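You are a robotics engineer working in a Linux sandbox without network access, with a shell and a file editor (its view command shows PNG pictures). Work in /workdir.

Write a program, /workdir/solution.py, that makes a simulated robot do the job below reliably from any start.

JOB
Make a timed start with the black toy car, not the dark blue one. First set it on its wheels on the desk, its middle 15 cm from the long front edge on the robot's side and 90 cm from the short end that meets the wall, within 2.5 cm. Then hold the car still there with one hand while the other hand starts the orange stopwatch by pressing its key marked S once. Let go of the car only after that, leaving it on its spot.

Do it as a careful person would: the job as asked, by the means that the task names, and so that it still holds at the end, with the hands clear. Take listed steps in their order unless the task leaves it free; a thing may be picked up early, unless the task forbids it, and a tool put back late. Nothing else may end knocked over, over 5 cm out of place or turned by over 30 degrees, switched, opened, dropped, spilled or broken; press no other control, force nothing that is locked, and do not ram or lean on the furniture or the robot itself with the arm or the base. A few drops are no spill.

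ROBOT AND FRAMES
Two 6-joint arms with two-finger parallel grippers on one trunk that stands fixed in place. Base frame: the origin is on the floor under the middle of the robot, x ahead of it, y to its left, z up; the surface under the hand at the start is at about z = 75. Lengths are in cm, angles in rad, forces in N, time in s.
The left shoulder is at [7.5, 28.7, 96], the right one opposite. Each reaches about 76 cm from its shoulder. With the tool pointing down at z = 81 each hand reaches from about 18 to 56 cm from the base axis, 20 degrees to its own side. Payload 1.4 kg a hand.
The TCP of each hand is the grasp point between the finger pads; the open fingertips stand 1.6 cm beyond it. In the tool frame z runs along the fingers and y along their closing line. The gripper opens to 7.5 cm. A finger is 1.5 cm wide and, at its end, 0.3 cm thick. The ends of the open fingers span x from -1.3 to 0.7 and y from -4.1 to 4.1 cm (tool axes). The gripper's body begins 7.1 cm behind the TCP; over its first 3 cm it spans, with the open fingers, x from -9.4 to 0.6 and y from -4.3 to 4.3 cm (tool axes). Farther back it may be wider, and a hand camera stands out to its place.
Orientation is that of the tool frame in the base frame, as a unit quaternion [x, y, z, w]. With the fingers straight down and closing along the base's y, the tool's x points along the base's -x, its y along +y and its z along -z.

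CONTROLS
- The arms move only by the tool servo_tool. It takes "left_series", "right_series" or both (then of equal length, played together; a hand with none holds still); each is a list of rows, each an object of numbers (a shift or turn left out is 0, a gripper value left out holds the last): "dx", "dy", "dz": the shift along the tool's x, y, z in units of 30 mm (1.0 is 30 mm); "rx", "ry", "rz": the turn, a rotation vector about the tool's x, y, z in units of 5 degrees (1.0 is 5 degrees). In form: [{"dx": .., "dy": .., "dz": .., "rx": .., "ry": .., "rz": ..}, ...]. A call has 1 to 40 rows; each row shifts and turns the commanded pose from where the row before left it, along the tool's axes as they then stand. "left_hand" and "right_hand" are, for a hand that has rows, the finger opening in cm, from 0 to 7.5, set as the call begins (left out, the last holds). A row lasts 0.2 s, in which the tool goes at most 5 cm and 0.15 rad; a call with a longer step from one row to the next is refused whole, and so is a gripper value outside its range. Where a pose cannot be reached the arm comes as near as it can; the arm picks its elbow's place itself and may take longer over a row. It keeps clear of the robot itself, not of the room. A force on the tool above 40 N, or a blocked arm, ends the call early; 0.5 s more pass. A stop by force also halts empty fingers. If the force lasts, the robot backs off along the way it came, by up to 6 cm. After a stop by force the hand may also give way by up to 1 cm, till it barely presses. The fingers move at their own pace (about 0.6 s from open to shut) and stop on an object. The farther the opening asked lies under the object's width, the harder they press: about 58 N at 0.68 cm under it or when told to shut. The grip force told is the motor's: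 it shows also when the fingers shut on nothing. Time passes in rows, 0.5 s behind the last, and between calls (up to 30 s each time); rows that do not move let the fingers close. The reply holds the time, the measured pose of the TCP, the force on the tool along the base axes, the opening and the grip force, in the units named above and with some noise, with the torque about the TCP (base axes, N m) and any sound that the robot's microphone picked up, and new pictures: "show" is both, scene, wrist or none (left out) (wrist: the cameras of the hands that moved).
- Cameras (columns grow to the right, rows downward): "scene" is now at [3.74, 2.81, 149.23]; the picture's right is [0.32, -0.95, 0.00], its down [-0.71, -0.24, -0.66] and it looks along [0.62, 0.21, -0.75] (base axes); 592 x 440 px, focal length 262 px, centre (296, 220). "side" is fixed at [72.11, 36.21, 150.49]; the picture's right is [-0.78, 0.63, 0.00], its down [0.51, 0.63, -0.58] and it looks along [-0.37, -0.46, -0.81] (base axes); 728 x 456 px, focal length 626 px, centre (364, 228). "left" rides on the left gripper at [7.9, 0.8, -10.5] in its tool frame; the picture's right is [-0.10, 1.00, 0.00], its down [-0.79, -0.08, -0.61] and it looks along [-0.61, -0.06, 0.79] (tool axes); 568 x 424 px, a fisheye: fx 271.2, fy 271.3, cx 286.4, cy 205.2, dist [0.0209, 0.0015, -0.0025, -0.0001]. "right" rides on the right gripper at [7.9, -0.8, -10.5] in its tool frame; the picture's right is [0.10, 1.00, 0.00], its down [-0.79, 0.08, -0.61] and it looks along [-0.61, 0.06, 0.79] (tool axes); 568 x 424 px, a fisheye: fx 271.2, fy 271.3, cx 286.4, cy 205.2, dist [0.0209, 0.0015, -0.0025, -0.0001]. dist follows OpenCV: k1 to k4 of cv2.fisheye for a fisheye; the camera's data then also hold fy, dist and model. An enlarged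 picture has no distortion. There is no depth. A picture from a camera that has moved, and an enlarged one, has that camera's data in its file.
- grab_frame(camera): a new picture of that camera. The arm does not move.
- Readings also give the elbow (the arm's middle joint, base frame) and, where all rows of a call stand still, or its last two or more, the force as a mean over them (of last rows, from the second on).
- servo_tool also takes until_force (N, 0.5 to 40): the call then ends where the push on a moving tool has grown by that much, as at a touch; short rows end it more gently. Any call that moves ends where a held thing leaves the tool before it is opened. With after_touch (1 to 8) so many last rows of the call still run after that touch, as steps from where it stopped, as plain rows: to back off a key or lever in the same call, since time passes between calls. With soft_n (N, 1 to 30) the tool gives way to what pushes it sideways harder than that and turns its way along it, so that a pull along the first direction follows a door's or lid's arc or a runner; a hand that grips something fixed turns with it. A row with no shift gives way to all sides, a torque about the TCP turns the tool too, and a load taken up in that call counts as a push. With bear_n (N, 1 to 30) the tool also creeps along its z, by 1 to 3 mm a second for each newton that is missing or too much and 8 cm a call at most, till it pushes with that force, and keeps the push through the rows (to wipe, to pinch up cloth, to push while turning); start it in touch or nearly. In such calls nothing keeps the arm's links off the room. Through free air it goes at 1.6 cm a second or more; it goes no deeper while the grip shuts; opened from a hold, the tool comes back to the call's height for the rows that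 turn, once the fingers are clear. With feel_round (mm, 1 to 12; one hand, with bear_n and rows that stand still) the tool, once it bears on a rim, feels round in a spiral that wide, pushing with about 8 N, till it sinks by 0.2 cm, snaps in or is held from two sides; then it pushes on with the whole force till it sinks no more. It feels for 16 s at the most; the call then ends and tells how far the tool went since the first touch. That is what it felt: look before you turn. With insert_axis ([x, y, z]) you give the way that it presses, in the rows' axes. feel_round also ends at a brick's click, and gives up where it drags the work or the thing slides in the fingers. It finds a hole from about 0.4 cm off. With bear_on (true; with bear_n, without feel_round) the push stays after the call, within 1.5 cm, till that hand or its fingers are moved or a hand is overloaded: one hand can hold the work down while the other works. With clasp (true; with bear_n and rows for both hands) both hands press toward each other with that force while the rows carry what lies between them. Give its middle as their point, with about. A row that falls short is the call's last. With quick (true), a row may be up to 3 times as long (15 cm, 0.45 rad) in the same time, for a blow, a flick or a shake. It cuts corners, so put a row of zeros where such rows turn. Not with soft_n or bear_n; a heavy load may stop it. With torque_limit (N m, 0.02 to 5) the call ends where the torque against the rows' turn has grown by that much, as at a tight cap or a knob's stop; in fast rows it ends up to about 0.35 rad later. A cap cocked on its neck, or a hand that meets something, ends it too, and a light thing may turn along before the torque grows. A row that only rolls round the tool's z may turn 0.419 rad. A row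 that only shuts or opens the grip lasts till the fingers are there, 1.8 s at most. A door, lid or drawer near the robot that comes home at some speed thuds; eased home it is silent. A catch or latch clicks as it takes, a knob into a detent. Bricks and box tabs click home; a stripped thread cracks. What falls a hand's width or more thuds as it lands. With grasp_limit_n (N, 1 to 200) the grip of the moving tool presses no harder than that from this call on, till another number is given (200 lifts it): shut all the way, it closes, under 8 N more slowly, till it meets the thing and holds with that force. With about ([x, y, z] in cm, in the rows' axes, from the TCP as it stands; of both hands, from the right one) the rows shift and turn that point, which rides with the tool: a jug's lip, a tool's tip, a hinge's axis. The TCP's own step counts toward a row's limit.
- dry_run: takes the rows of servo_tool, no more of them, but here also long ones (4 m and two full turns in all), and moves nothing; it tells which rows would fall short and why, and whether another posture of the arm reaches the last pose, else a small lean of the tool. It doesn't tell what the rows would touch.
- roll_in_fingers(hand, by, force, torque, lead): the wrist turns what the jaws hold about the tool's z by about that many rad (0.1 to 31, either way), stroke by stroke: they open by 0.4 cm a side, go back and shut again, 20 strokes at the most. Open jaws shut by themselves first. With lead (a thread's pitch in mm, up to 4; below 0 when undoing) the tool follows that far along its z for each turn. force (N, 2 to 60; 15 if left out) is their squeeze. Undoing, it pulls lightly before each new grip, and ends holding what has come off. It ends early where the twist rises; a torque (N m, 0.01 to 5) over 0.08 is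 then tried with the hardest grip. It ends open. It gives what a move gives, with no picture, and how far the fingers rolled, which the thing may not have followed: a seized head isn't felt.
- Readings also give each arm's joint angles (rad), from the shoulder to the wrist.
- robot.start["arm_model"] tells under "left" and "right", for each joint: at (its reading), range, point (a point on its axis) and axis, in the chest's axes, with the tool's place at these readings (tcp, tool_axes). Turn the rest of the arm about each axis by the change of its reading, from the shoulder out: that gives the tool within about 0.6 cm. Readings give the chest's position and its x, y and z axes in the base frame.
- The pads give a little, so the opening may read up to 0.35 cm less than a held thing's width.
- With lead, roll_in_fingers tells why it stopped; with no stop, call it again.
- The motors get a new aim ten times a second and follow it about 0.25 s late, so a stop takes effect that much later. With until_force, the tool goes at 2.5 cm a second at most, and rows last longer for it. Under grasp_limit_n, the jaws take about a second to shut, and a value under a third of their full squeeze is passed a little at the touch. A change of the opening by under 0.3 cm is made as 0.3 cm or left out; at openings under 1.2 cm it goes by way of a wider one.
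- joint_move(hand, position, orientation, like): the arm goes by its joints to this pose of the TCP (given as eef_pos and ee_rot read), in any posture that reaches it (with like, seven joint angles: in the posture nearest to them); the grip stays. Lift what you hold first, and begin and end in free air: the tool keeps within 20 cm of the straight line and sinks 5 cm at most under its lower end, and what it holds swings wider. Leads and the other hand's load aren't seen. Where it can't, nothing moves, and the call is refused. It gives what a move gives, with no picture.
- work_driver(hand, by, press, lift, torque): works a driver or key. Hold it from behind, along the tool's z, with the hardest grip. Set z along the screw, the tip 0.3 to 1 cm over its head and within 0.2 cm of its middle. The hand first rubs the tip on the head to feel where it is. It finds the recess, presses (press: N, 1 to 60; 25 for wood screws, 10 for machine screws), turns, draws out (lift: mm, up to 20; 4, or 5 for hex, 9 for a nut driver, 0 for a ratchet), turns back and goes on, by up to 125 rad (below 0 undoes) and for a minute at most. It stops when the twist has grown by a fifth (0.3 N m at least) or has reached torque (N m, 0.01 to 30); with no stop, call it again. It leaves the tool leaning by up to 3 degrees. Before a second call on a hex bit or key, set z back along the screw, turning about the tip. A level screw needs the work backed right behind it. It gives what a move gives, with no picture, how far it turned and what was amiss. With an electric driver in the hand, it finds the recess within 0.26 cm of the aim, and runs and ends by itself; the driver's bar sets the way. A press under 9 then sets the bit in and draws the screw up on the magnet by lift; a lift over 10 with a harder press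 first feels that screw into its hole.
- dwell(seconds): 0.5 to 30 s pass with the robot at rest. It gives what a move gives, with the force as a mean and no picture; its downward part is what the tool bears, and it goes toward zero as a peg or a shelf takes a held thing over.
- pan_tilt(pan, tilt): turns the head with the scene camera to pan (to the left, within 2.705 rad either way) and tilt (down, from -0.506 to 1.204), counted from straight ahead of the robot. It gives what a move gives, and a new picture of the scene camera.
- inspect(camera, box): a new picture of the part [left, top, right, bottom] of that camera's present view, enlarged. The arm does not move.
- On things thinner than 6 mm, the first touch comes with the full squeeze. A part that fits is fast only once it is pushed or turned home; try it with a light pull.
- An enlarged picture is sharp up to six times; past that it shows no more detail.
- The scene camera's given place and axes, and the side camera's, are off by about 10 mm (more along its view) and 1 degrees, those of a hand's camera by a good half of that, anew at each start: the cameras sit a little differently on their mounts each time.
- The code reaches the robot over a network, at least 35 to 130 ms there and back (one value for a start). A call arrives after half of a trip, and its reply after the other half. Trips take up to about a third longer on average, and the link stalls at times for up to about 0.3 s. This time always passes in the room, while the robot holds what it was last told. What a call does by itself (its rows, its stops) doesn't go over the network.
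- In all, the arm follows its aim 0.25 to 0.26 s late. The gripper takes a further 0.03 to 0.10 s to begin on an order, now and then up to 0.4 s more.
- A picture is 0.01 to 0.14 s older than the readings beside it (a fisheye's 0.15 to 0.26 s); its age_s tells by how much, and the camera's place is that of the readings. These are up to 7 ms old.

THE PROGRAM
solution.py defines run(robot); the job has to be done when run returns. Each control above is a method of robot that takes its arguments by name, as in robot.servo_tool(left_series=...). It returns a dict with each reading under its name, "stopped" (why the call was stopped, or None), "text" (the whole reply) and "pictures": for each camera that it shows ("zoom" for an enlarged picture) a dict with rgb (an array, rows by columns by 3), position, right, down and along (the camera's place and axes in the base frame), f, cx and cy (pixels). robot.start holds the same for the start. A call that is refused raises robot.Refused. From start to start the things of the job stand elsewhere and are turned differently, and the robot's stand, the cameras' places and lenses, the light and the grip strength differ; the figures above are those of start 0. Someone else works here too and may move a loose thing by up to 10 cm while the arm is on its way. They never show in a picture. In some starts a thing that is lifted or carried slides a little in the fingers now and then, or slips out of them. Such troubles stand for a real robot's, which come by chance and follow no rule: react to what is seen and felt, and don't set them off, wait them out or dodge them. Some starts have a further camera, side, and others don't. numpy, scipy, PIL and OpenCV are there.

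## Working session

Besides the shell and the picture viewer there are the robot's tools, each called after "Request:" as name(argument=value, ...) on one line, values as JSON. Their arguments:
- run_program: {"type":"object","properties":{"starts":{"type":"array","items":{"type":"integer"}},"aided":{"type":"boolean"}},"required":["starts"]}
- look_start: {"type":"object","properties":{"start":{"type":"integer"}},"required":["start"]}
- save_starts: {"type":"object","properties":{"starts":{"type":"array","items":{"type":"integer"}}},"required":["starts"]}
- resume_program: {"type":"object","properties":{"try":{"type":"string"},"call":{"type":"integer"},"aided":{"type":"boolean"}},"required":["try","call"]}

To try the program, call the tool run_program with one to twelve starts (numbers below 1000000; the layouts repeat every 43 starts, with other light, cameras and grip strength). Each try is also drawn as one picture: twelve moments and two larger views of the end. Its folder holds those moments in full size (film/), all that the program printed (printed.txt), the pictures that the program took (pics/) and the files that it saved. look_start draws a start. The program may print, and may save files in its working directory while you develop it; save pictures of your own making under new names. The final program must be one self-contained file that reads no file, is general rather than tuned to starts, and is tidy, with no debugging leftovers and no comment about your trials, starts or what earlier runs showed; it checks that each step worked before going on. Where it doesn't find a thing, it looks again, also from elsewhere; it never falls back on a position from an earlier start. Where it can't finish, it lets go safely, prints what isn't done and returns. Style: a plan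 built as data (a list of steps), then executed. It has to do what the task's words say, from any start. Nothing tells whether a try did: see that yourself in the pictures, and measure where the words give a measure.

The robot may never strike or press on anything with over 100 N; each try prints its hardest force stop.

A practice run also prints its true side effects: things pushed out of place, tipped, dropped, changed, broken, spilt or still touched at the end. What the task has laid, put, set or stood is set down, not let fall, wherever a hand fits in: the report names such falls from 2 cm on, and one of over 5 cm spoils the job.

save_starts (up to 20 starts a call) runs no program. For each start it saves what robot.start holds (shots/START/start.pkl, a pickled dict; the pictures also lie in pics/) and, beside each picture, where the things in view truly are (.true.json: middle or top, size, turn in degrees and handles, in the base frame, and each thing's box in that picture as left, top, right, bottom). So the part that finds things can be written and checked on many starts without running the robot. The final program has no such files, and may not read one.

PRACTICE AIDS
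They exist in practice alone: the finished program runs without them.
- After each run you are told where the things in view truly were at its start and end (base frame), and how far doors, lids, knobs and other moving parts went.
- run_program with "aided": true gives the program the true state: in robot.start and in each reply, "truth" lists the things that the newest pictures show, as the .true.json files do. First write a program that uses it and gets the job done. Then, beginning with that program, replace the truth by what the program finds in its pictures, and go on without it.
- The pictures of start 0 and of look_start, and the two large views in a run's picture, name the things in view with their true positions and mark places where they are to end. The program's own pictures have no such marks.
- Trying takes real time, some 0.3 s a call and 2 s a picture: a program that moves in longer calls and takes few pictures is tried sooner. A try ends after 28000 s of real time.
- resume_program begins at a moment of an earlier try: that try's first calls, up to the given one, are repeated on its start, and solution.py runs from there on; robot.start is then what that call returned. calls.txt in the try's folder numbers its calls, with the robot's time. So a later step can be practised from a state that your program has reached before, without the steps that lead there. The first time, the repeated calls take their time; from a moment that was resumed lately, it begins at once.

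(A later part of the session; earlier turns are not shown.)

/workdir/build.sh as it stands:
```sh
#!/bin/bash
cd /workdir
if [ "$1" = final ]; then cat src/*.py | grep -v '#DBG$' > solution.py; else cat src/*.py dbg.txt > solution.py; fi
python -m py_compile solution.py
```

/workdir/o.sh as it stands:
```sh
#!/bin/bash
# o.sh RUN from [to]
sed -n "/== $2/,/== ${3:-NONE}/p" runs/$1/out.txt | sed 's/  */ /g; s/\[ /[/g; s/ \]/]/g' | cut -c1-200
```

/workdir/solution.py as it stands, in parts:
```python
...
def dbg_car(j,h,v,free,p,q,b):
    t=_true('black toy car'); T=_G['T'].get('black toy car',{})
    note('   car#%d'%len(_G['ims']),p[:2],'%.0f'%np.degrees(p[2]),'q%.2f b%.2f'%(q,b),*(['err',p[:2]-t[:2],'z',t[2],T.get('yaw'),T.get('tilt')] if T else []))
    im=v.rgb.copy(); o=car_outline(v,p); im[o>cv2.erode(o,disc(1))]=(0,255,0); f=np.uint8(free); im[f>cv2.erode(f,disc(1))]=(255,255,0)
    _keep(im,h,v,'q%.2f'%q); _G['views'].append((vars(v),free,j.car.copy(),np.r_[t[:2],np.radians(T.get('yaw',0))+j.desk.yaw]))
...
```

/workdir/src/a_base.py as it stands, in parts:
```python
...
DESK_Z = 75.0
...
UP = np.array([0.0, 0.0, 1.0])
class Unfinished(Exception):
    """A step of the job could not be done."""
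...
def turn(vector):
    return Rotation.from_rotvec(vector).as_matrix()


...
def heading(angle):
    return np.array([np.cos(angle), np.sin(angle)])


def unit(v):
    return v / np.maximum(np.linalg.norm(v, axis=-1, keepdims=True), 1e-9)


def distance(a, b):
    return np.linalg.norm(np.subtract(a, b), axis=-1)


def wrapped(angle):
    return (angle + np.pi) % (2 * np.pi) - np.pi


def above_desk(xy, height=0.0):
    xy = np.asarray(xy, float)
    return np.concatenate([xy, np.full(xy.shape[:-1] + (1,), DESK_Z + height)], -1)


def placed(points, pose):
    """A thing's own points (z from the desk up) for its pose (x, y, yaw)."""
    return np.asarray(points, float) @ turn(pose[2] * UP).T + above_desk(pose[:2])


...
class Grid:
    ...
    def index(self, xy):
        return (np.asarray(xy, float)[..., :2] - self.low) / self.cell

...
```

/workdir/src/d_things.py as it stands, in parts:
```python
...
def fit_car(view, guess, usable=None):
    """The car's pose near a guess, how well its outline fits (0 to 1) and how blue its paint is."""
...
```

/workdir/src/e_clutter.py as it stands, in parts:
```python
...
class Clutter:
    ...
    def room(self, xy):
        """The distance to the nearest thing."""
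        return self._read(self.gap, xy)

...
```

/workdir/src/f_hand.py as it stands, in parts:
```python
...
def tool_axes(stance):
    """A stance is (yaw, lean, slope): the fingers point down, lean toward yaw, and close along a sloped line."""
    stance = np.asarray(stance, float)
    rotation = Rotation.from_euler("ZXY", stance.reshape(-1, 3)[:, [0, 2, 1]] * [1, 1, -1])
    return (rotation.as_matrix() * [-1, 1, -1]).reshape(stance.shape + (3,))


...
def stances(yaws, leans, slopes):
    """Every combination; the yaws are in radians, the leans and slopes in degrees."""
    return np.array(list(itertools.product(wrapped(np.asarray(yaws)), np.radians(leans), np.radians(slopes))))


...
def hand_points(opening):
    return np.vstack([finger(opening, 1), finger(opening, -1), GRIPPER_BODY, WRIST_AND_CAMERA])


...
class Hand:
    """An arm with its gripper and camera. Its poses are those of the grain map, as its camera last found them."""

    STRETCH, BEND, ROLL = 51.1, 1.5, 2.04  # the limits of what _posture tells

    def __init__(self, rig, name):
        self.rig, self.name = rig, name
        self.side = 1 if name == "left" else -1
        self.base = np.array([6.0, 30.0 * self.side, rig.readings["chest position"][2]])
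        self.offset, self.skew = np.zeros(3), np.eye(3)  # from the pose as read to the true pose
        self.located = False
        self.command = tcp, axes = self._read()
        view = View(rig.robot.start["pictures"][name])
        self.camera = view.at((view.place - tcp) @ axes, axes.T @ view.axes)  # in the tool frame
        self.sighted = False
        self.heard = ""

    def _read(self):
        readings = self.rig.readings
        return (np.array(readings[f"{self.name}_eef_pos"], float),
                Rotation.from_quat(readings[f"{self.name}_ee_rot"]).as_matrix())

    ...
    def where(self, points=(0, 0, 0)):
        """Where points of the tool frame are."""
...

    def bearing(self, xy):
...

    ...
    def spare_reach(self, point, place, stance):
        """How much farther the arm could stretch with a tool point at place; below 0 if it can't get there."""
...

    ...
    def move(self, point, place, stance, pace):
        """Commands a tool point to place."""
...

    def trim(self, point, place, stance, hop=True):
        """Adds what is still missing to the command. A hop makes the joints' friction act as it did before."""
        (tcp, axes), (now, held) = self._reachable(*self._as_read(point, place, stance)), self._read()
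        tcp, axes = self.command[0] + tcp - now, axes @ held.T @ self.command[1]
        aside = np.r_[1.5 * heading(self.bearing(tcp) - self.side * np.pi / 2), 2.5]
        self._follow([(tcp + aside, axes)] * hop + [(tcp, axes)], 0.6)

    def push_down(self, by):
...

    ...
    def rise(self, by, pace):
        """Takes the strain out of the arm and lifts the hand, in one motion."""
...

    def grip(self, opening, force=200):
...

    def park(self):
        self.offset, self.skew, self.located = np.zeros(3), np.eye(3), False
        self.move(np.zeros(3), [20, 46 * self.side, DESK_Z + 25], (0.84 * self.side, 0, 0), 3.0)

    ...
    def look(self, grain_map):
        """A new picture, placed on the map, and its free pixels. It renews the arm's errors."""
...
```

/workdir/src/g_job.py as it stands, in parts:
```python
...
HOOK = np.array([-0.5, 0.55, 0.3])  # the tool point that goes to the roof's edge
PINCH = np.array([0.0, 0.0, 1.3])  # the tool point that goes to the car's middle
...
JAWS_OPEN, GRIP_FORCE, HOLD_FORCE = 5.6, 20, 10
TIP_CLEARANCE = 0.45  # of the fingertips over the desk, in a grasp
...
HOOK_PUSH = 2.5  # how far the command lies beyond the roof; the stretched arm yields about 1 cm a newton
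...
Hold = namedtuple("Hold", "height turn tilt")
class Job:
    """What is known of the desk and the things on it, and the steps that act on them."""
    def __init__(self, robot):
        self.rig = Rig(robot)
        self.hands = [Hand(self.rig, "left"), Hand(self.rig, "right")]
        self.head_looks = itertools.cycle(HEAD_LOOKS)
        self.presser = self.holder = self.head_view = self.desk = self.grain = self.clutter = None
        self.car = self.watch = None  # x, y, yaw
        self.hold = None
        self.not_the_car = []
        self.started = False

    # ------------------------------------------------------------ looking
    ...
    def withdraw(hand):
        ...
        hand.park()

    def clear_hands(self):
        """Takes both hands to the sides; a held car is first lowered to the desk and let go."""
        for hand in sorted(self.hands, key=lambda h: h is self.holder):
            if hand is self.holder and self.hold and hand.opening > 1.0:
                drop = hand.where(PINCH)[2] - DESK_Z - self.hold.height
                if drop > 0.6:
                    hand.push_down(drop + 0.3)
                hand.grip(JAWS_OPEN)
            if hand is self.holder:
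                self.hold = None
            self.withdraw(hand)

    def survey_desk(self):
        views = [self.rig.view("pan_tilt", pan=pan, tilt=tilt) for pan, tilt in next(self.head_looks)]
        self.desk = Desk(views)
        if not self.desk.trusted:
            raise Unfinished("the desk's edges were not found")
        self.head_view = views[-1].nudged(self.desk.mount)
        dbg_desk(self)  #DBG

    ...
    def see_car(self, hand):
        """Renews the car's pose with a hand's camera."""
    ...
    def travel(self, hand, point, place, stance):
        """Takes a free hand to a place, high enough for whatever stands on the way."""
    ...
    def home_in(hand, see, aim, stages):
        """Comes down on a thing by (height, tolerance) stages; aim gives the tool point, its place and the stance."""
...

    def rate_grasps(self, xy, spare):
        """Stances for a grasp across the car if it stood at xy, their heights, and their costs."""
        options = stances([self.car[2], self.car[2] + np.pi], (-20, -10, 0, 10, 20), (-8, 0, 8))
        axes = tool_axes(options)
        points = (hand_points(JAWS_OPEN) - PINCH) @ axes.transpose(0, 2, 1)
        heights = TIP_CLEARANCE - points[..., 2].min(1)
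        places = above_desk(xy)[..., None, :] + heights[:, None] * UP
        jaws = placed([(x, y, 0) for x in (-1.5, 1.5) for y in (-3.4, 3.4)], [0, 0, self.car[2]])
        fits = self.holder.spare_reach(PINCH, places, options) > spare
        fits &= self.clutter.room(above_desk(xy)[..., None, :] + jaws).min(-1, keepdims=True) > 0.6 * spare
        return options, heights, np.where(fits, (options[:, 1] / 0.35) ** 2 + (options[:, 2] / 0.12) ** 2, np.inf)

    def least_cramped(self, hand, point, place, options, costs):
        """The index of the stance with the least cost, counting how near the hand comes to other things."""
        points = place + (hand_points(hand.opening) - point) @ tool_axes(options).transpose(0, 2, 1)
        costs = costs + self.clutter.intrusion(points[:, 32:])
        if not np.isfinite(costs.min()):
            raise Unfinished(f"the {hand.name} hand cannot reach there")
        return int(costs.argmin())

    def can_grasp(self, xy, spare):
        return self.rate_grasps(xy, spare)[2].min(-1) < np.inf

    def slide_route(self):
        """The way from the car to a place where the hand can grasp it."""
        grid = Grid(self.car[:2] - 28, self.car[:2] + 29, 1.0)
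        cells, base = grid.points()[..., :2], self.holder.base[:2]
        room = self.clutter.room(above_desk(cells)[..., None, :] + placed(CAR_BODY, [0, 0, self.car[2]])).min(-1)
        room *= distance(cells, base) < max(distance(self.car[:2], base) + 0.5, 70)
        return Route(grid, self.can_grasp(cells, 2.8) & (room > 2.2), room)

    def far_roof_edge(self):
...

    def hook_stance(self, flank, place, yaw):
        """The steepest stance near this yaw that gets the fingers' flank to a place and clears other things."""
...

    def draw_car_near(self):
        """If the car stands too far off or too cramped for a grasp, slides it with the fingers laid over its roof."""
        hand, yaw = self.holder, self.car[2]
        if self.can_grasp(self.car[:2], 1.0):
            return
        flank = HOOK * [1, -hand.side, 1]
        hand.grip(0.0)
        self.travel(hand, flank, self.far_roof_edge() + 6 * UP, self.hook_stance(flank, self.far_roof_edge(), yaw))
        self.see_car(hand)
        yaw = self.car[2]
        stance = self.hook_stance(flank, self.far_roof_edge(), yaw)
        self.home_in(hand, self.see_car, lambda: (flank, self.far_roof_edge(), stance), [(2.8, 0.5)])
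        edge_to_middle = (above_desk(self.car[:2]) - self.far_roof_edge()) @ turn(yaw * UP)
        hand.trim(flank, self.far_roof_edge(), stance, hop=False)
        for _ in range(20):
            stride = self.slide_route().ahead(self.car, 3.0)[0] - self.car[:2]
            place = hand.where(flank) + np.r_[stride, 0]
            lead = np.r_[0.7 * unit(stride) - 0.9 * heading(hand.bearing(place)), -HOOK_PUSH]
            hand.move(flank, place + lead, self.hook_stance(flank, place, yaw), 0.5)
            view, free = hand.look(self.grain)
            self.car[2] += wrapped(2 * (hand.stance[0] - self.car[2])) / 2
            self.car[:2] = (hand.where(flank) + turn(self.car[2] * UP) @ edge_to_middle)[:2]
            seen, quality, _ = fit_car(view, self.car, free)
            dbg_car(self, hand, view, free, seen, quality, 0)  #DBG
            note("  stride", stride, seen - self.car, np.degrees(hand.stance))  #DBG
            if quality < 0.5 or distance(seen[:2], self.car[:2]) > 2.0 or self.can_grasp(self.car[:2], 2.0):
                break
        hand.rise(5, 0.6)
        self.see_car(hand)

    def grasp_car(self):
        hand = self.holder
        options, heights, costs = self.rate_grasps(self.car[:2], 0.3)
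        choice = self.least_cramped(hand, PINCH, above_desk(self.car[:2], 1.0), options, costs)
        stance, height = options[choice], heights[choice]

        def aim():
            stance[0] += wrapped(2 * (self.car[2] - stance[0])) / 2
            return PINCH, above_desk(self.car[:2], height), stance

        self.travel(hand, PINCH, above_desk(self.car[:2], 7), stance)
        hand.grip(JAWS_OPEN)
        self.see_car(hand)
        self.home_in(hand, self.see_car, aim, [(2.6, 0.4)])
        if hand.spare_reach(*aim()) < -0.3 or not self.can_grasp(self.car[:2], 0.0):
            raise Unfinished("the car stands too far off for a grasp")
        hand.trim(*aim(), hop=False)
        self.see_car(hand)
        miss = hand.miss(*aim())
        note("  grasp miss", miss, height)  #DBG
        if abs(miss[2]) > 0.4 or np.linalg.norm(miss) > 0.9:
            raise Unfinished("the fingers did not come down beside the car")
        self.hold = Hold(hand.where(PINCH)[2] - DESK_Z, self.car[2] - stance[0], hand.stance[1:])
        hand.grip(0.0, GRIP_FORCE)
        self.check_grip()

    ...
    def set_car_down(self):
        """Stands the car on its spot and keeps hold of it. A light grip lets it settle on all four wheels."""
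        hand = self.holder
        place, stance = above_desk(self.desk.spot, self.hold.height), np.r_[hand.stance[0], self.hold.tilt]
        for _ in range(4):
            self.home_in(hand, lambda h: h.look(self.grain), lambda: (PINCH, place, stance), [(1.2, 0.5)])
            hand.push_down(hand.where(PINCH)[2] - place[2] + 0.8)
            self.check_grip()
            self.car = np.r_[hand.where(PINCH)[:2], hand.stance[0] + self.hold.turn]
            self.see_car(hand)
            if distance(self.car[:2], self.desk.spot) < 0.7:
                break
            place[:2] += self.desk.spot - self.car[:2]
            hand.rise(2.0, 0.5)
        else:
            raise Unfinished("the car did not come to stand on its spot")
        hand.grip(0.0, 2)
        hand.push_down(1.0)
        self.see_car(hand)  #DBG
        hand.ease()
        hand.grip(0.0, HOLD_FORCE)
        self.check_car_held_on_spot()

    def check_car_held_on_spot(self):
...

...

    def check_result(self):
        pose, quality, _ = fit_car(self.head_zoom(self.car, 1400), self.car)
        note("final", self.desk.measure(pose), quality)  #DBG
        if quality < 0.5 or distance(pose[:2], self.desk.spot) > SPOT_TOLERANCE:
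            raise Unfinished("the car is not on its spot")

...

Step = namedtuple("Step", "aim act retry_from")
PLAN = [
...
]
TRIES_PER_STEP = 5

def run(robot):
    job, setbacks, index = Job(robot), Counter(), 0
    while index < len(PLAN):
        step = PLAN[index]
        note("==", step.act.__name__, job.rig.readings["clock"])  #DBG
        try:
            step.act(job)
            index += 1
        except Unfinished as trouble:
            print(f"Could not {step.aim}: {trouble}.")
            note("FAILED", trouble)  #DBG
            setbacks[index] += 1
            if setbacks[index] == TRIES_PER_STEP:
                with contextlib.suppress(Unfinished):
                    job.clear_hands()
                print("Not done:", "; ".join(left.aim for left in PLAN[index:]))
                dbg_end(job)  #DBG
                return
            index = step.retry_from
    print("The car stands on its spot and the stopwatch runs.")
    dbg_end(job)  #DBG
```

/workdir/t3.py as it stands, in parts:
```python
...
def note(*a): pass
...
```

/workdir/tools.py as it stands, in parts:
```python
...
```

```bash
cd /workdir && python - <<'E'
import re
def sub(f,a,b):
    s=open(f).read(); assert s.count(a)==1,(f,a,s.count(a)); open(f,'w').write(s.replace(a,b))
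H='src/f_hand.py'; J='src/g_job.py'
sub(H,"51.1, 1.5, 2.04","51.1, 1.76, 2.04")
sub(H,"""        aside = np.r_[1.5 * heading(self.bearing(tcp) - self.side * np.pi / 2), 2.5]
""","""        aside = np.r_[2.2 * heading(self.bearing(tcp) - self.side * 0.75 * np.pi), 2.5]
""")
sub(H,"""    def park(self):
        self.offset, self.skew, self.located = np.zeros(3), np.eye(3), False
""","""    def park(self):
        self.forget_errors()
""")
sub(H,"""        self.offset, self.skew = np.zeros(3), np.eye(3)  # from the pose as read to the true pose
        self.located = False
""","""        self.forget_errors()
""")
sub(H,"""    def _read(self):
        readings""","""    def forget_errors(self):
        \"\"\"The offset and skew lead from the pose as read to the true pose. They hold for one posture only.\"\"\"
        self.offset, self.skew, self.located = np.zeros(3), np.eye(3), False

    def _read(self):
        readings""")
s=open(J).read()
a=s.index("    def rate_grasps"); b=s.index("    def least_cramped")
s=s[:a]+'''    def grasps(self, xy, slopes):
        """Stances for a grasp across the car if it stood at xy, their heights, and the reach they leave to spare."""
        options = stances([self.car[2], self.car[2] + np.pi], (-20, -10, 0, 10, 20), slopes)
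        points = (hand_points(JAWS_OPEN) - PINCH) @ tool_axes(options).transpose(0, 2, 1)
        heights = TIP_CLEARANCE - points[..., 2].min(1)
        places = above_desk(xy)[..., None, :] + heights[:, None] * UP
        return options, heights, self.holder.spare_reach(PINCH, places, options)

    def can_grasp(self, xy, spare, room):
        jaws = placed([(x, y, 0) for x in (-1.5, 1.5) for y in (-3.4, 3.4)], [0, 0, self.car[2]])
        return ((self.grasps(xy, (-8, 0, 8))[2].max(-1) > spare)
                & (self.clutter.room(above_desk(xy)[..., None, :] + jaws).min(-1) > room))

    def best_grasp(self):
        """The most upright stance that leaves some reach to spare, and its height."""
        options, heights, spare = self.grasps(self.car[:2], np.arange(-12, 13, 2))
        costs = (options[:, 1] / 0.2) ** 2 + (options[:, 2] / 0.12) ** 2 + np.maximum(3 - spare, 0) ** 2
        choice = self.least_cramped(self.holder, PINCH, above_desk(self.car[:2], 1.0), options, costs)
        note("  best grasp", np.degrees(options[choice]), spare[choice])  #DBG
        return options[choice], heights[choice]

'''+s[b:]
a=s.index("    def can_grasp(self, xy, spare):"); b=s.index("    def slide_route")
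s=s[:a]+s[b:]
s=s.replace("self.can_grasp(cells, 2.8) & (room > 2.2)","self.can_grasp(cells, self.spare_wanted + 1.5, 1.7) & (room > 2.2)")
a=s.index("    def draw_car_near"); b=s.index("        self.hold = Hold(")
s=s[:a]+'''    def draw_car_near(self):
        """If the car stands too far off or too cramped for a grasp, slides it with the fingers laid over its roof."""
        hand = self.holder
        if self.can_grasp(self.car[:2], self.spare_wanted, 0.8):
            return
        route, flank = self.slide_route(), HOOK * [1, -hand.side, 1]
        hand.grip(0.0)
        stance = self.hook_stance(flank, self.far_roof_edge(), self.car[2])
        self.travel(hand, flank, self.far_roof_edge() + 6 * UP, stance)
        self.see_car(hand)
        yaw = self.car[2]
        stance = self.hook_stance(flank, self.far_roof_edge(), yaw)
        self.home_in(hand, self.see_car, lambda: (flank, self.far_roof_edge(), stance), [(2.8, 0.5)])
        edge_to_middle = (above_desk(self.car[:2]) - self.far_roof_edge()) @ turn(self.car[2] * UP)
        hand.trim(flank, self.far_roof_edge(), stance, hop=False)
        for _ in range(20):
            ahead, last = route.ahead(self.car, 3.0)
            stride = ahead - self.car[:2]
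            if last and np.linalg.norm(stride) < 0.8:
                break
            place = hand.where(flank) + np.r_[stride, 0]
            lead = np.r_[1.0 * unit(stride) - 0.9 * heading(hand.bearing(place)), -HOOK_PUSH]
            hand.move(flank, place + lead, self.hook_stance(flank, place, yaw), 0.5)
            view, free = hand.look(self.grain)
            self.car[2] += wrapped(2 * (hand.stance[0] - self.car[2])) / 2
            self.car[:2] = (hand.where(flank) + turn(self.car[2] * UP) @ edge_to_middle)[:2]
            seen, quality, _ = fit_car(view, self.car, free)
            dbg_car(self, hand, view, free, seen, quality, 0)  #DBG
            note("  stride", stride, seen - self.car, np.degrees(hand.stance))  #DBG
            if quality < 0.5 or distance(seen[:2], self.car[:2]) > 2.0:
                break
        hand.rise(6, 0.6)
        self.see_car(hand)
        hand.forget_errors()
        if not self.can_grasp(self.car[:2], self.spare_wanted - 1, 0.5):
            raise Unfinished("the car did not come along")

    def grasp_car(self):
        hand = self.holder
        self.travel(hand, PINCH, above_desk(self.car[:2], 7), self.best_grasp()[0])
        hand.grip(JAWS_OPEN)
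        self.see_car(hand)
        stance, height = self.best_grasp()

        def aim():
            stance[0] += wrapped(2 * (self.car[2] - stance[0])) / 2
            return PINCH, above_desk(self.car[:2], height), stance

        if hand.spare_reach(*aim()) < 0:
            self.spare_wanted += 2
            raise Unfinished("the car stands too far off for a grasp")
        self.home_in(hand, self.see_car, aim, [(2.6, 0.4)])
        hand.trim(*aim(), hop=False)
        for _ in range(4):
            self.see_car(hand)
            miss = hand.miss(*aim())
            note("  grasp miss", miss, height)  #DBG
            if miss[2] > -0.25:
                break
            hand.push_down(-miss[2])
        if abs(miss[2]) > 0.5 or np.linalg.norm(miss) > 1.0:
            raise Unfinished("the fingers did not come down beside the car")
'''+s[b:]
s=s.replace("""        self.not_the_car = []
""","""        self.not_the_car = []
        self.spare_wanted = 2.5  # of the arm's reach, in a grasp
""")
a=s.index("    def clear_hands"); b=s.index("    def survey_desk")
s=s[:a]+'''    def clear_hands(self):
        """Takes both hands to the sides; a held car is first lowered to the desk and let go."""
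        for hand in sorted(self.hands, key=lambda h: h is self.holder):
            if hand is self.holder and self.hold:
                drop = hand.where(PINCH)[2] - DESK_Z - self.hold.height
                if hand.opening > 1.0 and drop > 0.6:
                    hand.push_down(drop + 0.3)
                if hand.opening > 1.0:
                    hand.grip(JAWS_OPEN)
                self.hold = None
            self.withdraw(hand)

'''+s[b:]
a=s.index("Step = namedtuple"); b=s.index("TRIES_PER_STEP = 5")
s=s[:a]+'''Step = namedtuple("Step", "name aim act retry_from")
PLAN = [
    Step("clear", "clear the view of the desk", Job.clear_hands, "clear"),
    Step("survey", "measure the desk", Job.survey_desk, "survey"),
    Step("find", "find the black car and the stopwatch", Job.find_things, "clear"),
    Step("sight", "sight the fingertips", Job.sight_fingertips, "clear"),
    Step("draw", "bring the car within grasp", Job.draw_car_near, "clear"),
    Step("grasp", "grasp the car", Job.grasp_car, "clear"),
    Step("carry", "carry the car to its spot", Job.carry_car, "clear"),
    Step("set", "set the car on its wheels and hold it", Job.set_car_down, "clear"),
    Step("aim", "aim the other hand at the key S", Job.aim_at_key, "aim"),
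    Step("hold", "hold the car still on its spot", Job.check_car_held_on_spot, "clear"),
    Step("press", "start the stopwatch", Job.press_key, "aim"),
    Step("let go", "let go of the car and clear the hands", Job.clear_hands, "let go"),
    Step("car", "see that the car is on its spot", Job.check_car_on_spot, "clear"),
    Step("watch", "see that the stopwatch runs", Job.check_stopwatch, "watch"),
]
'''+s[b:]
s=s.replace("index = step.retry_from","index = [other.name for other in PLAN].index(step.retry_from)")
s=s.replace("def check_result","def check_car_on_spot")
s=s.replace("""        self.check_car_held_on_spot()
        hand.heard = \"\"""","""        hand.heard = \"\"""")
open(J,'w').write(s)
E
./build.sh; python t3.py | grep series | head
cat > s.sh <<'E'
#!/bin/bash
for d in runs/$1_*; do echo "## $d"; grep -E "FAILED|text|grasp miss|best grasp|PRESS|final|END|Trace" $d/out.txt | sed 's/  */ /g; s/\[ /[/g; s/ \]/]/g' | cut -c1-140; done
E
chmod +x s.sh
```

```text
(no output)
```

Request:
run_program(starts=[30,7,14], aided=true)

```text
start 30: the program ran to its end; ended at 208 s after 113 calls; force stops 0; side effects: none; picture: runs/012_start30/film.png
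truly, at the start (base frame, cm): black toy car middle [74.3, -7.9, 76.2], turned -62.0 degrees; oak desk middle [62.9, -8.5, 37.5], turned 0.0 degrees; stopwatch start-stop key middle [41.2, 13.2, 76.8], slid to -0.0 (shut 0.0, open 0.2); stopwatch reset key middle [38.8, 13.2, 76.8], slid to -0.0 (shut 0.0, open 0.2); stopwatch middle [40.0, 15.0, 75.8], turned 0.0 degrees; microphone mute key middle [56.8, 15.5, 92.5], slid to -0.0 (shut 0.0, open 0.2); soft measuring tape middle [35.5, -44.2, 75.7], its own corners [[32.2, -43.9, 75.1], [35.4, -73.0, 75.0], [36.9, -73.2, 75.0], [32.2, -43.9, 76.7]], 57% lying open; microphone head middle [56.8, 15.5, 87.0], turned to -0.0 degrees (shut 0.0, open 35.0); desk microphone middle [56.8, 15.5, 80.0], turned 0.0 degrees; pen middle [32.5, -64.0, 75.5], turned 82.0 degrees; thread middle [47.6, -54.8, 74.8]; blue toy car middle [58.1, 1.3, 76.2], turned -101.0 degrees; portable drive middle [56.2, -8.7, 76.1], turned 79.0 degrees; top right desk drawer middle [47.3, 15.5, 61.4], slid to 0.0 (shut 0.0, open 40.0); kit leaflet middle [58.6, 31.0, 75.1], its own corners [[53.0, 23.9, 75.0], [63.5, 23.3, 75.1], [64.2, 38.1, 75.0], [53.7, 38.7, 75.0]], 100% lying open; white bottle cap middle [67.5, 10.0, 76.0], turned 0.0 degrees
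truly, at the end (base frame, cm): black toy car middle [40.3, -6.4, 76.2], turned -30.0 degrees; oak desk middle [62.9, -8.5, 37.5], turned 0.0 degrees; stopwatch start-stop key middle [41.2, 13.2, 76.8], slid to -0.0 (shut 0.0, open 0.2); soft measuring tape middle [35.5, -44.2, 75.7], its own corners [[32.2, -43.9, 75.1], [35.4, -73.0, 75.0], [36.9, -73.2, 75.0], [32.2, -43.9, 76.7]], 57% lying open; pen middle [32.5, -64.0, 75.5], turned 82.0 degrees; thread middle [47.6, -54.8, 74.8]; stopwatch middle [40.0, 15.0, 75.8], turned 0.0 degrees; stopwatch reset key middle [38.8, 13.2, 76.8], slid to -0.0 (shut 0.0, open 0.2)
truly, parts that move: stopwatch start-stop key slides from 0 (shut) to 2 (open) mm: -0 at the start, -0 to 1.5 on the way, -0 at the end; stopwatch reset key slides from 0 (shut) to 2 (open) mm: -0 at the start, -0 to -0 on the way, -0 at the end; microphone mute key slides from 0 (shut) to 2 (open) mm: -0 at the start, -0 to -0 on the way, -0 at the end; microphone head turns from 0 (shut) to 35 (open) degrees: -0 at the start, -0 to -0 on the way, -0 at the end; top right desk drawer slides from 0 (shut) to 400 (open) mm: 0 at the start, 0 to 0 on the way, 0 at the end; top left desk drawer slides from 0 (shut) to 400 (open) mm: 0 at the start, 0 to 0 on the way, 0 at the end; monitor screen turns from 0 (shut) to 15 (open) degrees: -0 at the start, -0 to -0 on the way, -0 at the end; black car front right wheel turns from 0 (shut) to 360 (open) degrees: 0 at the start, 0 to 743.3 on the way, 743.3 at the end
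The car stands on its spot and the stopwatch runs.

start 7: the program ran to its end; ended at 194 s after 103 calls; force stops 0; side effects: none; picture: runs/012_start7/film.png
truly, at the start (base frame, cm): black toy car middle [65.7, -27.3, 76.2], turned -62.0 degrees; oak desk middle [62.9, -13.5, 37.5], turned 0.0 degrees; stopwatch start-stop key middle [41.2, 8.2, 76.8], slid to -0.0 (shut 0.0, open 0.2); stopwatch reset key middle [38.8, 8.2, 76.8], slid to -0.0 (shut 0.0, open 0.2); stopwatch middle [40.0, 10.0, 75.8], turned 0.0 degrees; microphone mute key middle [56.8, 10.5, 92.5], slid to -0.0 (shut 0.0, open 0.2); microphone head middle [56.8, 10.5, 87.0], turned to -0.0 degrees (shut 0.0, open 35.0); soft measuring tape middle [35.5, -49.2, 75.7], its own corners [[32.2, -48.9, 75.1], [35.4, -78.0, 75.0], [36.9, -78.2, 75.0], [32.2, -48.9, 76.7]], 57% lying open; portable drive middle [56.2, -13.7, 76.1], turned 79.0 degrees; desk microphone middle [56.8, 10.5, 80.0], turned 0.0 degrees; blue toy car middle [58.1, -3.7, 76.2], turned -101.0 degrees; top right desk drawer middle [47.3, 10.5, 61.4], slid to 0.0 (shut 0.0, open 40.0); kit leaflet middle [58.6, 26.0, 75.1], its own corners [[53.0, 18.9, 75.0], [63.5, 18.3, 75.1], [64.2, 33.1, 75.0], [53.7, 33.7, 75.0]], 100% lying open; clay tub lid middle [64.3, -50.0, 81.4], turned 0.0 degrees; thread middle [47.6, -59.8, 74.8]
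truly, at the end (base frame, cm): black toy car middle [40.2, -11.4, 76.2], turned -41.0 degrees; oak desk middle [62.9, -13.5, 37.5], turned 0.0 degrees; stopwatch start-stop key middle [41.2, 8.2, 76.8], slid to -0.0 (shut 0.0, open 0.2); soft measuring tape middle [35.5, -49.2, 75.7], its own corners [[32.2, -48.9, 75.1], [35.4, -78.0, 75.0], [36.9, -78.2, 75.0], [32.2, -48.9, 76.7]], 57% lying open; pen middle [32.5, -69.0, 75.5], turned 82.0 degrees; thread middle [47.6, -59.8, 74.8]; black car front right wheel middle [41.3, -13.7, 75.6], turned to -311.3 degrees (shut 0.0, open 360.0)
truly, parts that move: stopwatch start-stop key slides from 0 (shut) to 2 (open) mm: -0 at the start, -0 to 1.5 on the way, -0 at the end; stopwatch reset key slides from 0 (shut) to 2 (open) mm: -0 at the start, -0 to -0 on the way, -0 at the end; microphone mute key slides from 0 (shut) to 2 (open) mm: -0 at the start, -0 to -0 on the way, -0 at the end; microphone head turns from 0 (shut) to 35 (open) degrees: -0 at the start, -0 to -0 on the way, -0 at the end; top right desk drawer slides from 0 (shut) to 400 (open) mm: 0 at the start, 0 to 0 on the way, 0 at the end; phone home key slides from 0 (shut) to 2 (open) mm: -0 at the start, -0 to -0 on the way, -0 at the end; black car front right wheel turns from 0 (shut) to 360 (open) degrees: 0 at the start, -318.6 to 0 on the way, -311.3 at the end; monitor power key slides from 0 (shut) to 2 (open) mm: -0 at the start, -0 to -0 on the way, -0 at the end
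The car stands on its spot and the stopwatch runs.

start 14: the program ran to its end; ended at 212 s after 104 calls; force stops 0; side effects: none; picture: runs/012_start14/film.png
truly, at the start (base frame, cm): black toy car middle [72.2, -23.5, 76.2], turned -62.0 degrees; oak desk middle [67.9, -13.5, 37.5], turned 0.0 degrees; stopwatch start-stop key middle [46.2, 8.2, 76.8], slid to -0.0 (shut 0.0, open 0.2); stopwatch reset key middle [43.8, 8.2, 76.8], slid to -0.0 (shut 0.0, open 0.2); stopwatch middle [45.0, 10.0, 75.8], turned 0.0 degrees; microphone mute key middle [61.8, 10.5, 92.5], slid to -0.0 (shut 0.0, open 0.2); microphone head middle [61.8, 10.5, 87.0], turned to -0.0 degrees (shut 0.0, open 35.0); desk microphone middle [61.8, 10.5, 80.0], turned 0.0 degrees; top right desk drawer middle [52.3, 10.5, 61.4], slid to 0.0 (shut 0.0, open 40.0); blue toy car middle [63.1, -3.7, 76.2], turned -101.0 degrees; kit leaflet middle [63.6, 26.0, 75.1], its own corners [[58.0, 18.9, 75.0], [68.5, 18.3, 75.1], [69.2, 33.1, 75.0], [58.7, 33.7, 75.0]], 100% lying open; portable drive middle [61.2, -13.7, 76.1], turned 79.0 degrees; soft measuring tape middle [40.5, -49.2, 75.7], its own corners [[37.2, -48.9, 75.1], [40.4, -78.0, 75.0], [41.9, -78.2, 75.0], [37.2, -48.9, 76.7]], 57% lying open; white bottle cap middle [72.5, 5.0, 76.0], turned 0.0 degrees
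truly, at the end (base frame, cm): black toy car middle [45.9, -12.1, 76.2], turned -30.0 degrees; oak desk middle [67.9, -13.5, 37.5], turned 0.0 degrees; stopwatch start-stop key middle [46.4, 8.1, 76.8], slid to -0.0 (shut 0.0, open 0.2); soft measuring tape middle [40.5, -49.2, 75.7], its own corners [[37.2, -48.9, 75.1], [40.4, -78.0, 75.0], [41.9, -78.2, 75.0], [37.2, -48.9, 76.7]], 57% lying open; pen middle [37.5, -69.0, 75.5], turned 82.0 degrees; thread middle [52.7, -59.8, 74.8]
truly, parts that move: stopwatch start-stop key slides from 0 (shut) to 2 (open) mm: -0 at the start, -0 to 1.5 on the way, -0 at the end; stopwatch reset key slides from 0 (shut) to 2 (open) mm: -0 at the start, -0 to -0 on the way, -0 at the end; microphone mute key slides from 0 (shut) to 2 (open) mm: -0 at the start, -0 to -0 on the way, -0 at the end; microphone head turns from 0 (shut) to 35 (open) degrees: -0 at the start, -0 to -0 on the way, -0 at the end; top right desk drawer slides from 0 (shut) to 400 (open) mm: 0 at the start, 0 to 0 on the way, 0 at the end; blue car front right wheel turns from 0 (shut) to 360 (open) degrees: 2.1 at the start, 2.1 to 2.1 on the way, 2.1 at the end; top left desk drawer slides from 0 (shut) to 400 (open) mm: 0 at the start, 0 to 0 on the way, 0 at the end; black car rear right wheel turns from 0 (shut) to 360 (open) degrees: 0 at the start, -448.6 to 94.8 on the way, -392.7 at the end
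The car stands on its spot and the stopwatch runs.
```

```bash
cd /workdir && ./s.sh 012; grep -h digits runs/012_*/out.txt | cut -c1-60; ./o.sh 012_start14 carry_car check_car_on
```

```text
## runs/012_start14
 best grasp [-41.81 20. 12.] 3.521918842084453
 best grasp [-42.41 20. 12.] 3.2215704103746816
 grasp miss [-0.75 0.29 -0.38] 1.604455994087398
 grasp miss [-0.81 0.3 -0.03] 1.604455994087398
 text None ['heard: click']
PRESS 1.0 click 0.15
final [15.77 89.88] 0.9897230267524719
END 211.9 104
## runs/012_start30
 best grasp [109.04 0. -10.] 2.623736710457848
 best grasp [107.26 0. -6.] 2.8039975355505717
 grasp miss [-0.13 -0. -0.27] 1.0723948047402077
 grasp miss [-0.17 -0.01 -0.13] 1.0723948047402077
 text None ['heard: click']
PRESS 1.0 click 0.15
final [15.58 89.59] 0.9929315447807312
END 207.7 113
## runs/012_start7
 best grasp [120.98 0. -8.] 2.353585252297087
 best grasp [120.13 0. -4.] 2.534303525683775
 grasp miss [-0.31 0.1 -0.37] 0.9655142836847357
 grasp miss [-0.27 0.11 0.09] 0.9655142836847357
 text None ['heard: click']
PRESS 1.0 click 0.15
final [15.25 89.47] 0.9919294714927673
END 194.0 103
digits 4.993988 0.9883194 7.986025
digits 87.2621 1.9263306 27.58715
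digits 30.6678 1.259285 8.045083
digits 6.075035 1.1794968 17.307837
digits 67.8571 1.7685966 22.378222
digits 57.524765 1.4675446 17.321167
digits 1.3931274 0.27345276 21.316732
digits 79.25955 2.125885 24.479664
digits 78.787186 0.6921158 21.1879
== carry_car 128.8
 grip 2.83 16.9 [60.6, -27.6, 77.7] 1
 look r fit 4.3/0 pinch [61.27 -26.84 77.69] cmd [0.26 0.23 0.87] [-0. -1. -0.] F [3.6, 0.9, -1.6]
 grip 2.83 17.6 [52.3, -27.9, 78.1] 1
 look r fit 4.0/0 pinch [52.86 -27.31 78.15] cmd [0.27 0.08 0.61] [0.2 -1.1 0.1] F [5.6, 0.8, -1.4]
 grip 2.83 17.4 [46.5, -22.3, 78.1] 1
 look r fit 4.5/0 pinch [46.84 -21.69 78.1] cmd [0.25 0.37 0.51] [0.2 -0.9 -0.4] F [2.2, -0.4, -3.6]
 grip 2.83 17.2 [44.7, -14.2, 78.6] 1
 look r fit 5.7/0 pinch [44.89 -13.49 78.67] cmd [0.24 0.36 -0.08] [-0.2 -0.2 -0.4] F [-2.7, -2.4, -0.6]
 grip 2.83 16.7 [44.9, -12.2, 78.9] 0
 look r fit 5.7/0 pinch [45.1 -11.51 78.89] cmd [0.17 0.32 -0.31] [-0.3 -0.1 -0.6] F [-3.8, -1.8, -0.1]
 grip 2.83 17.3 [44.8, -12.1, 78.5] 0
 look r fit 6.0/0 pinch [45. -11.37 78.54] cmd [0.17 0.2 0.12] [0.4 -0.2 0.] F [3.1, 1.9, -1.0]
== set_car_down 145.3
 miss 1.2 [0.32 0.11 -0.71] [-29.7 20.52 12.35] [-29.7 20.39 11.72]
 look r fit 5.8/0 pinch [45. -11.45 78.07] cmd [0.48 0.36 -0.11] [0.7 -0.3 -0.2] F [-2.6, -1.1, 0.0]
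 miss 1.2 [0.32 0.19 -0.23] [-29.7 20.52 12.35] [-29.62 20.69 12.12]
 grip 2.83 17.2 [45.4, -12.0, 76.3] 1
 look r fit 5.4/0 pinch [45.56 -11.28 76.3] cmd [-0.03 0.16 -0.56] [0.4 0.3 -0.1] F [0.5, 0.1, 2.1]
 car#11 [45.2 -11.05] 507 q0.97 b0.10 err [-0.46 0.2] z 76.3 -29.0 1
 look r fit 5.2/0 pinch [46.12 -11.16 76.1] cmd [-0.52 0.03 -1.31] [-0.3 1.6 0.1] F [-2.0, -0.4, 4.0]
 car#12 [45.63 -10.99] 506 q0.97 b0.10 err [-0.53 0.15] z 76.1 -30.0 0
 grip 2.86 5.7 [46.1, -12.0, 76.2] 0
 look r fit 5.2/0 pinch [46.25 -11.22 76.11] cmd [-0.18 0.11 -0.02] [-0. 0.4 0.] F [2.0, 1.1, -0.8]
 car#13 [45.76 -11.04] 506 q0.97 b0.10 err [-0.6 0.2] z 76.2 -29.0 0
== aim_at_key 159.8
 look l fit 4.9/0 pinch [46.38 11.22 84.75] cmd [-0.29 0.06 -0.63] [-0. 0.6 -0.4] F [1.1, 0.8, 1.3]
 watch#14 [44.87 11.13 0.02] q0.90 keyerr [-0.05 0.4] tip-key [0.18 2.16 7.41]
 miss 3.0 [-0.18 -2.16 -4.41] [-75. 25. 0.] [-73.2 21.37 -0.34]
 look l fit 4.6/0 pinch [45.45 9.01 79.91] cmd [0.34 -0.05 -0.35] [-0.4 -0.3 -0.2] F [-3.0, 1.7, -0.3]
 watch#15 [44.88 11.13 0.02] q0.87 keyerr [-0.04 0.4] tip-key [-0.75 -0.07 2.55]
 miss 3.0 [0.75 0.07 0.45] [-75. 25. 0.] [-75.54 24.23 -0.68]
 miss 1.0 [0.75 0.07 -1.55] [-75. 25. 0.] [-75.54 24.23 -0.68]
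 look l fit 4.4/0 pinch [46.21 9.03 78.17] cmd [0.34 -0.01 -0.22] [-0.1 -0.4 -0.1] F [-4.8, 0.9, 1.3]
 watch#16 [44.89 11.11 0.02] q0.86 keyerr [-0.03 0.39] tip-key [0. -0.04 0.81]
 miss 1.0 [-0. 0.04 0.19] [-75. 25. 0.] [-75. 25.29 -0.18]
== check_car_held_on_spot 181.0
 grip 2.86 5.7 [46.0, -12.0, 76.2] 0
 look r fit 5.3/0 pinch [46.19 -11.29 76.1] cmd [-0.12 0.13 -0.03] [-0. 0.4 0.] F [1.8, 0.9, -1.3]
 car#17 [45.69 -11.11] 506 q0.97 b0.10 err [-0.57 0.13] z 76.2 -29.0 0
== press_key 181.0
 look l fit 4.4/0 pinch [46.22 9.03 78.17] cmd [0.34 -0.01 -0.22] [-0.1 -0.4 -0.1] F [-4.8, 0.9, 1.3]
 watch#18 [44.88 11.11 0.02] q0.86 keyerr [-0.04 0.38] tip-key [0.02 -0.04 0.81]
 text None ['heard: click']
PRESS 1.0 click 0.15
 look l fit 5.0/0 pinch [46.42 8.96 82.54] cmd [0.33 -0.1 0.77] [-0.3 -0.9 0.1] F [-0.1, 1.2, -2.8]
 watch#19 [45.06 11.03 0.02] q0.90 keyerr [-0.06 0.4] tip-key [0.05 -0.03 5.18]
digits 87.2621 1.9263306 27.58715
== clear_hands 190.7
== check_car_on_spot 209.7
```

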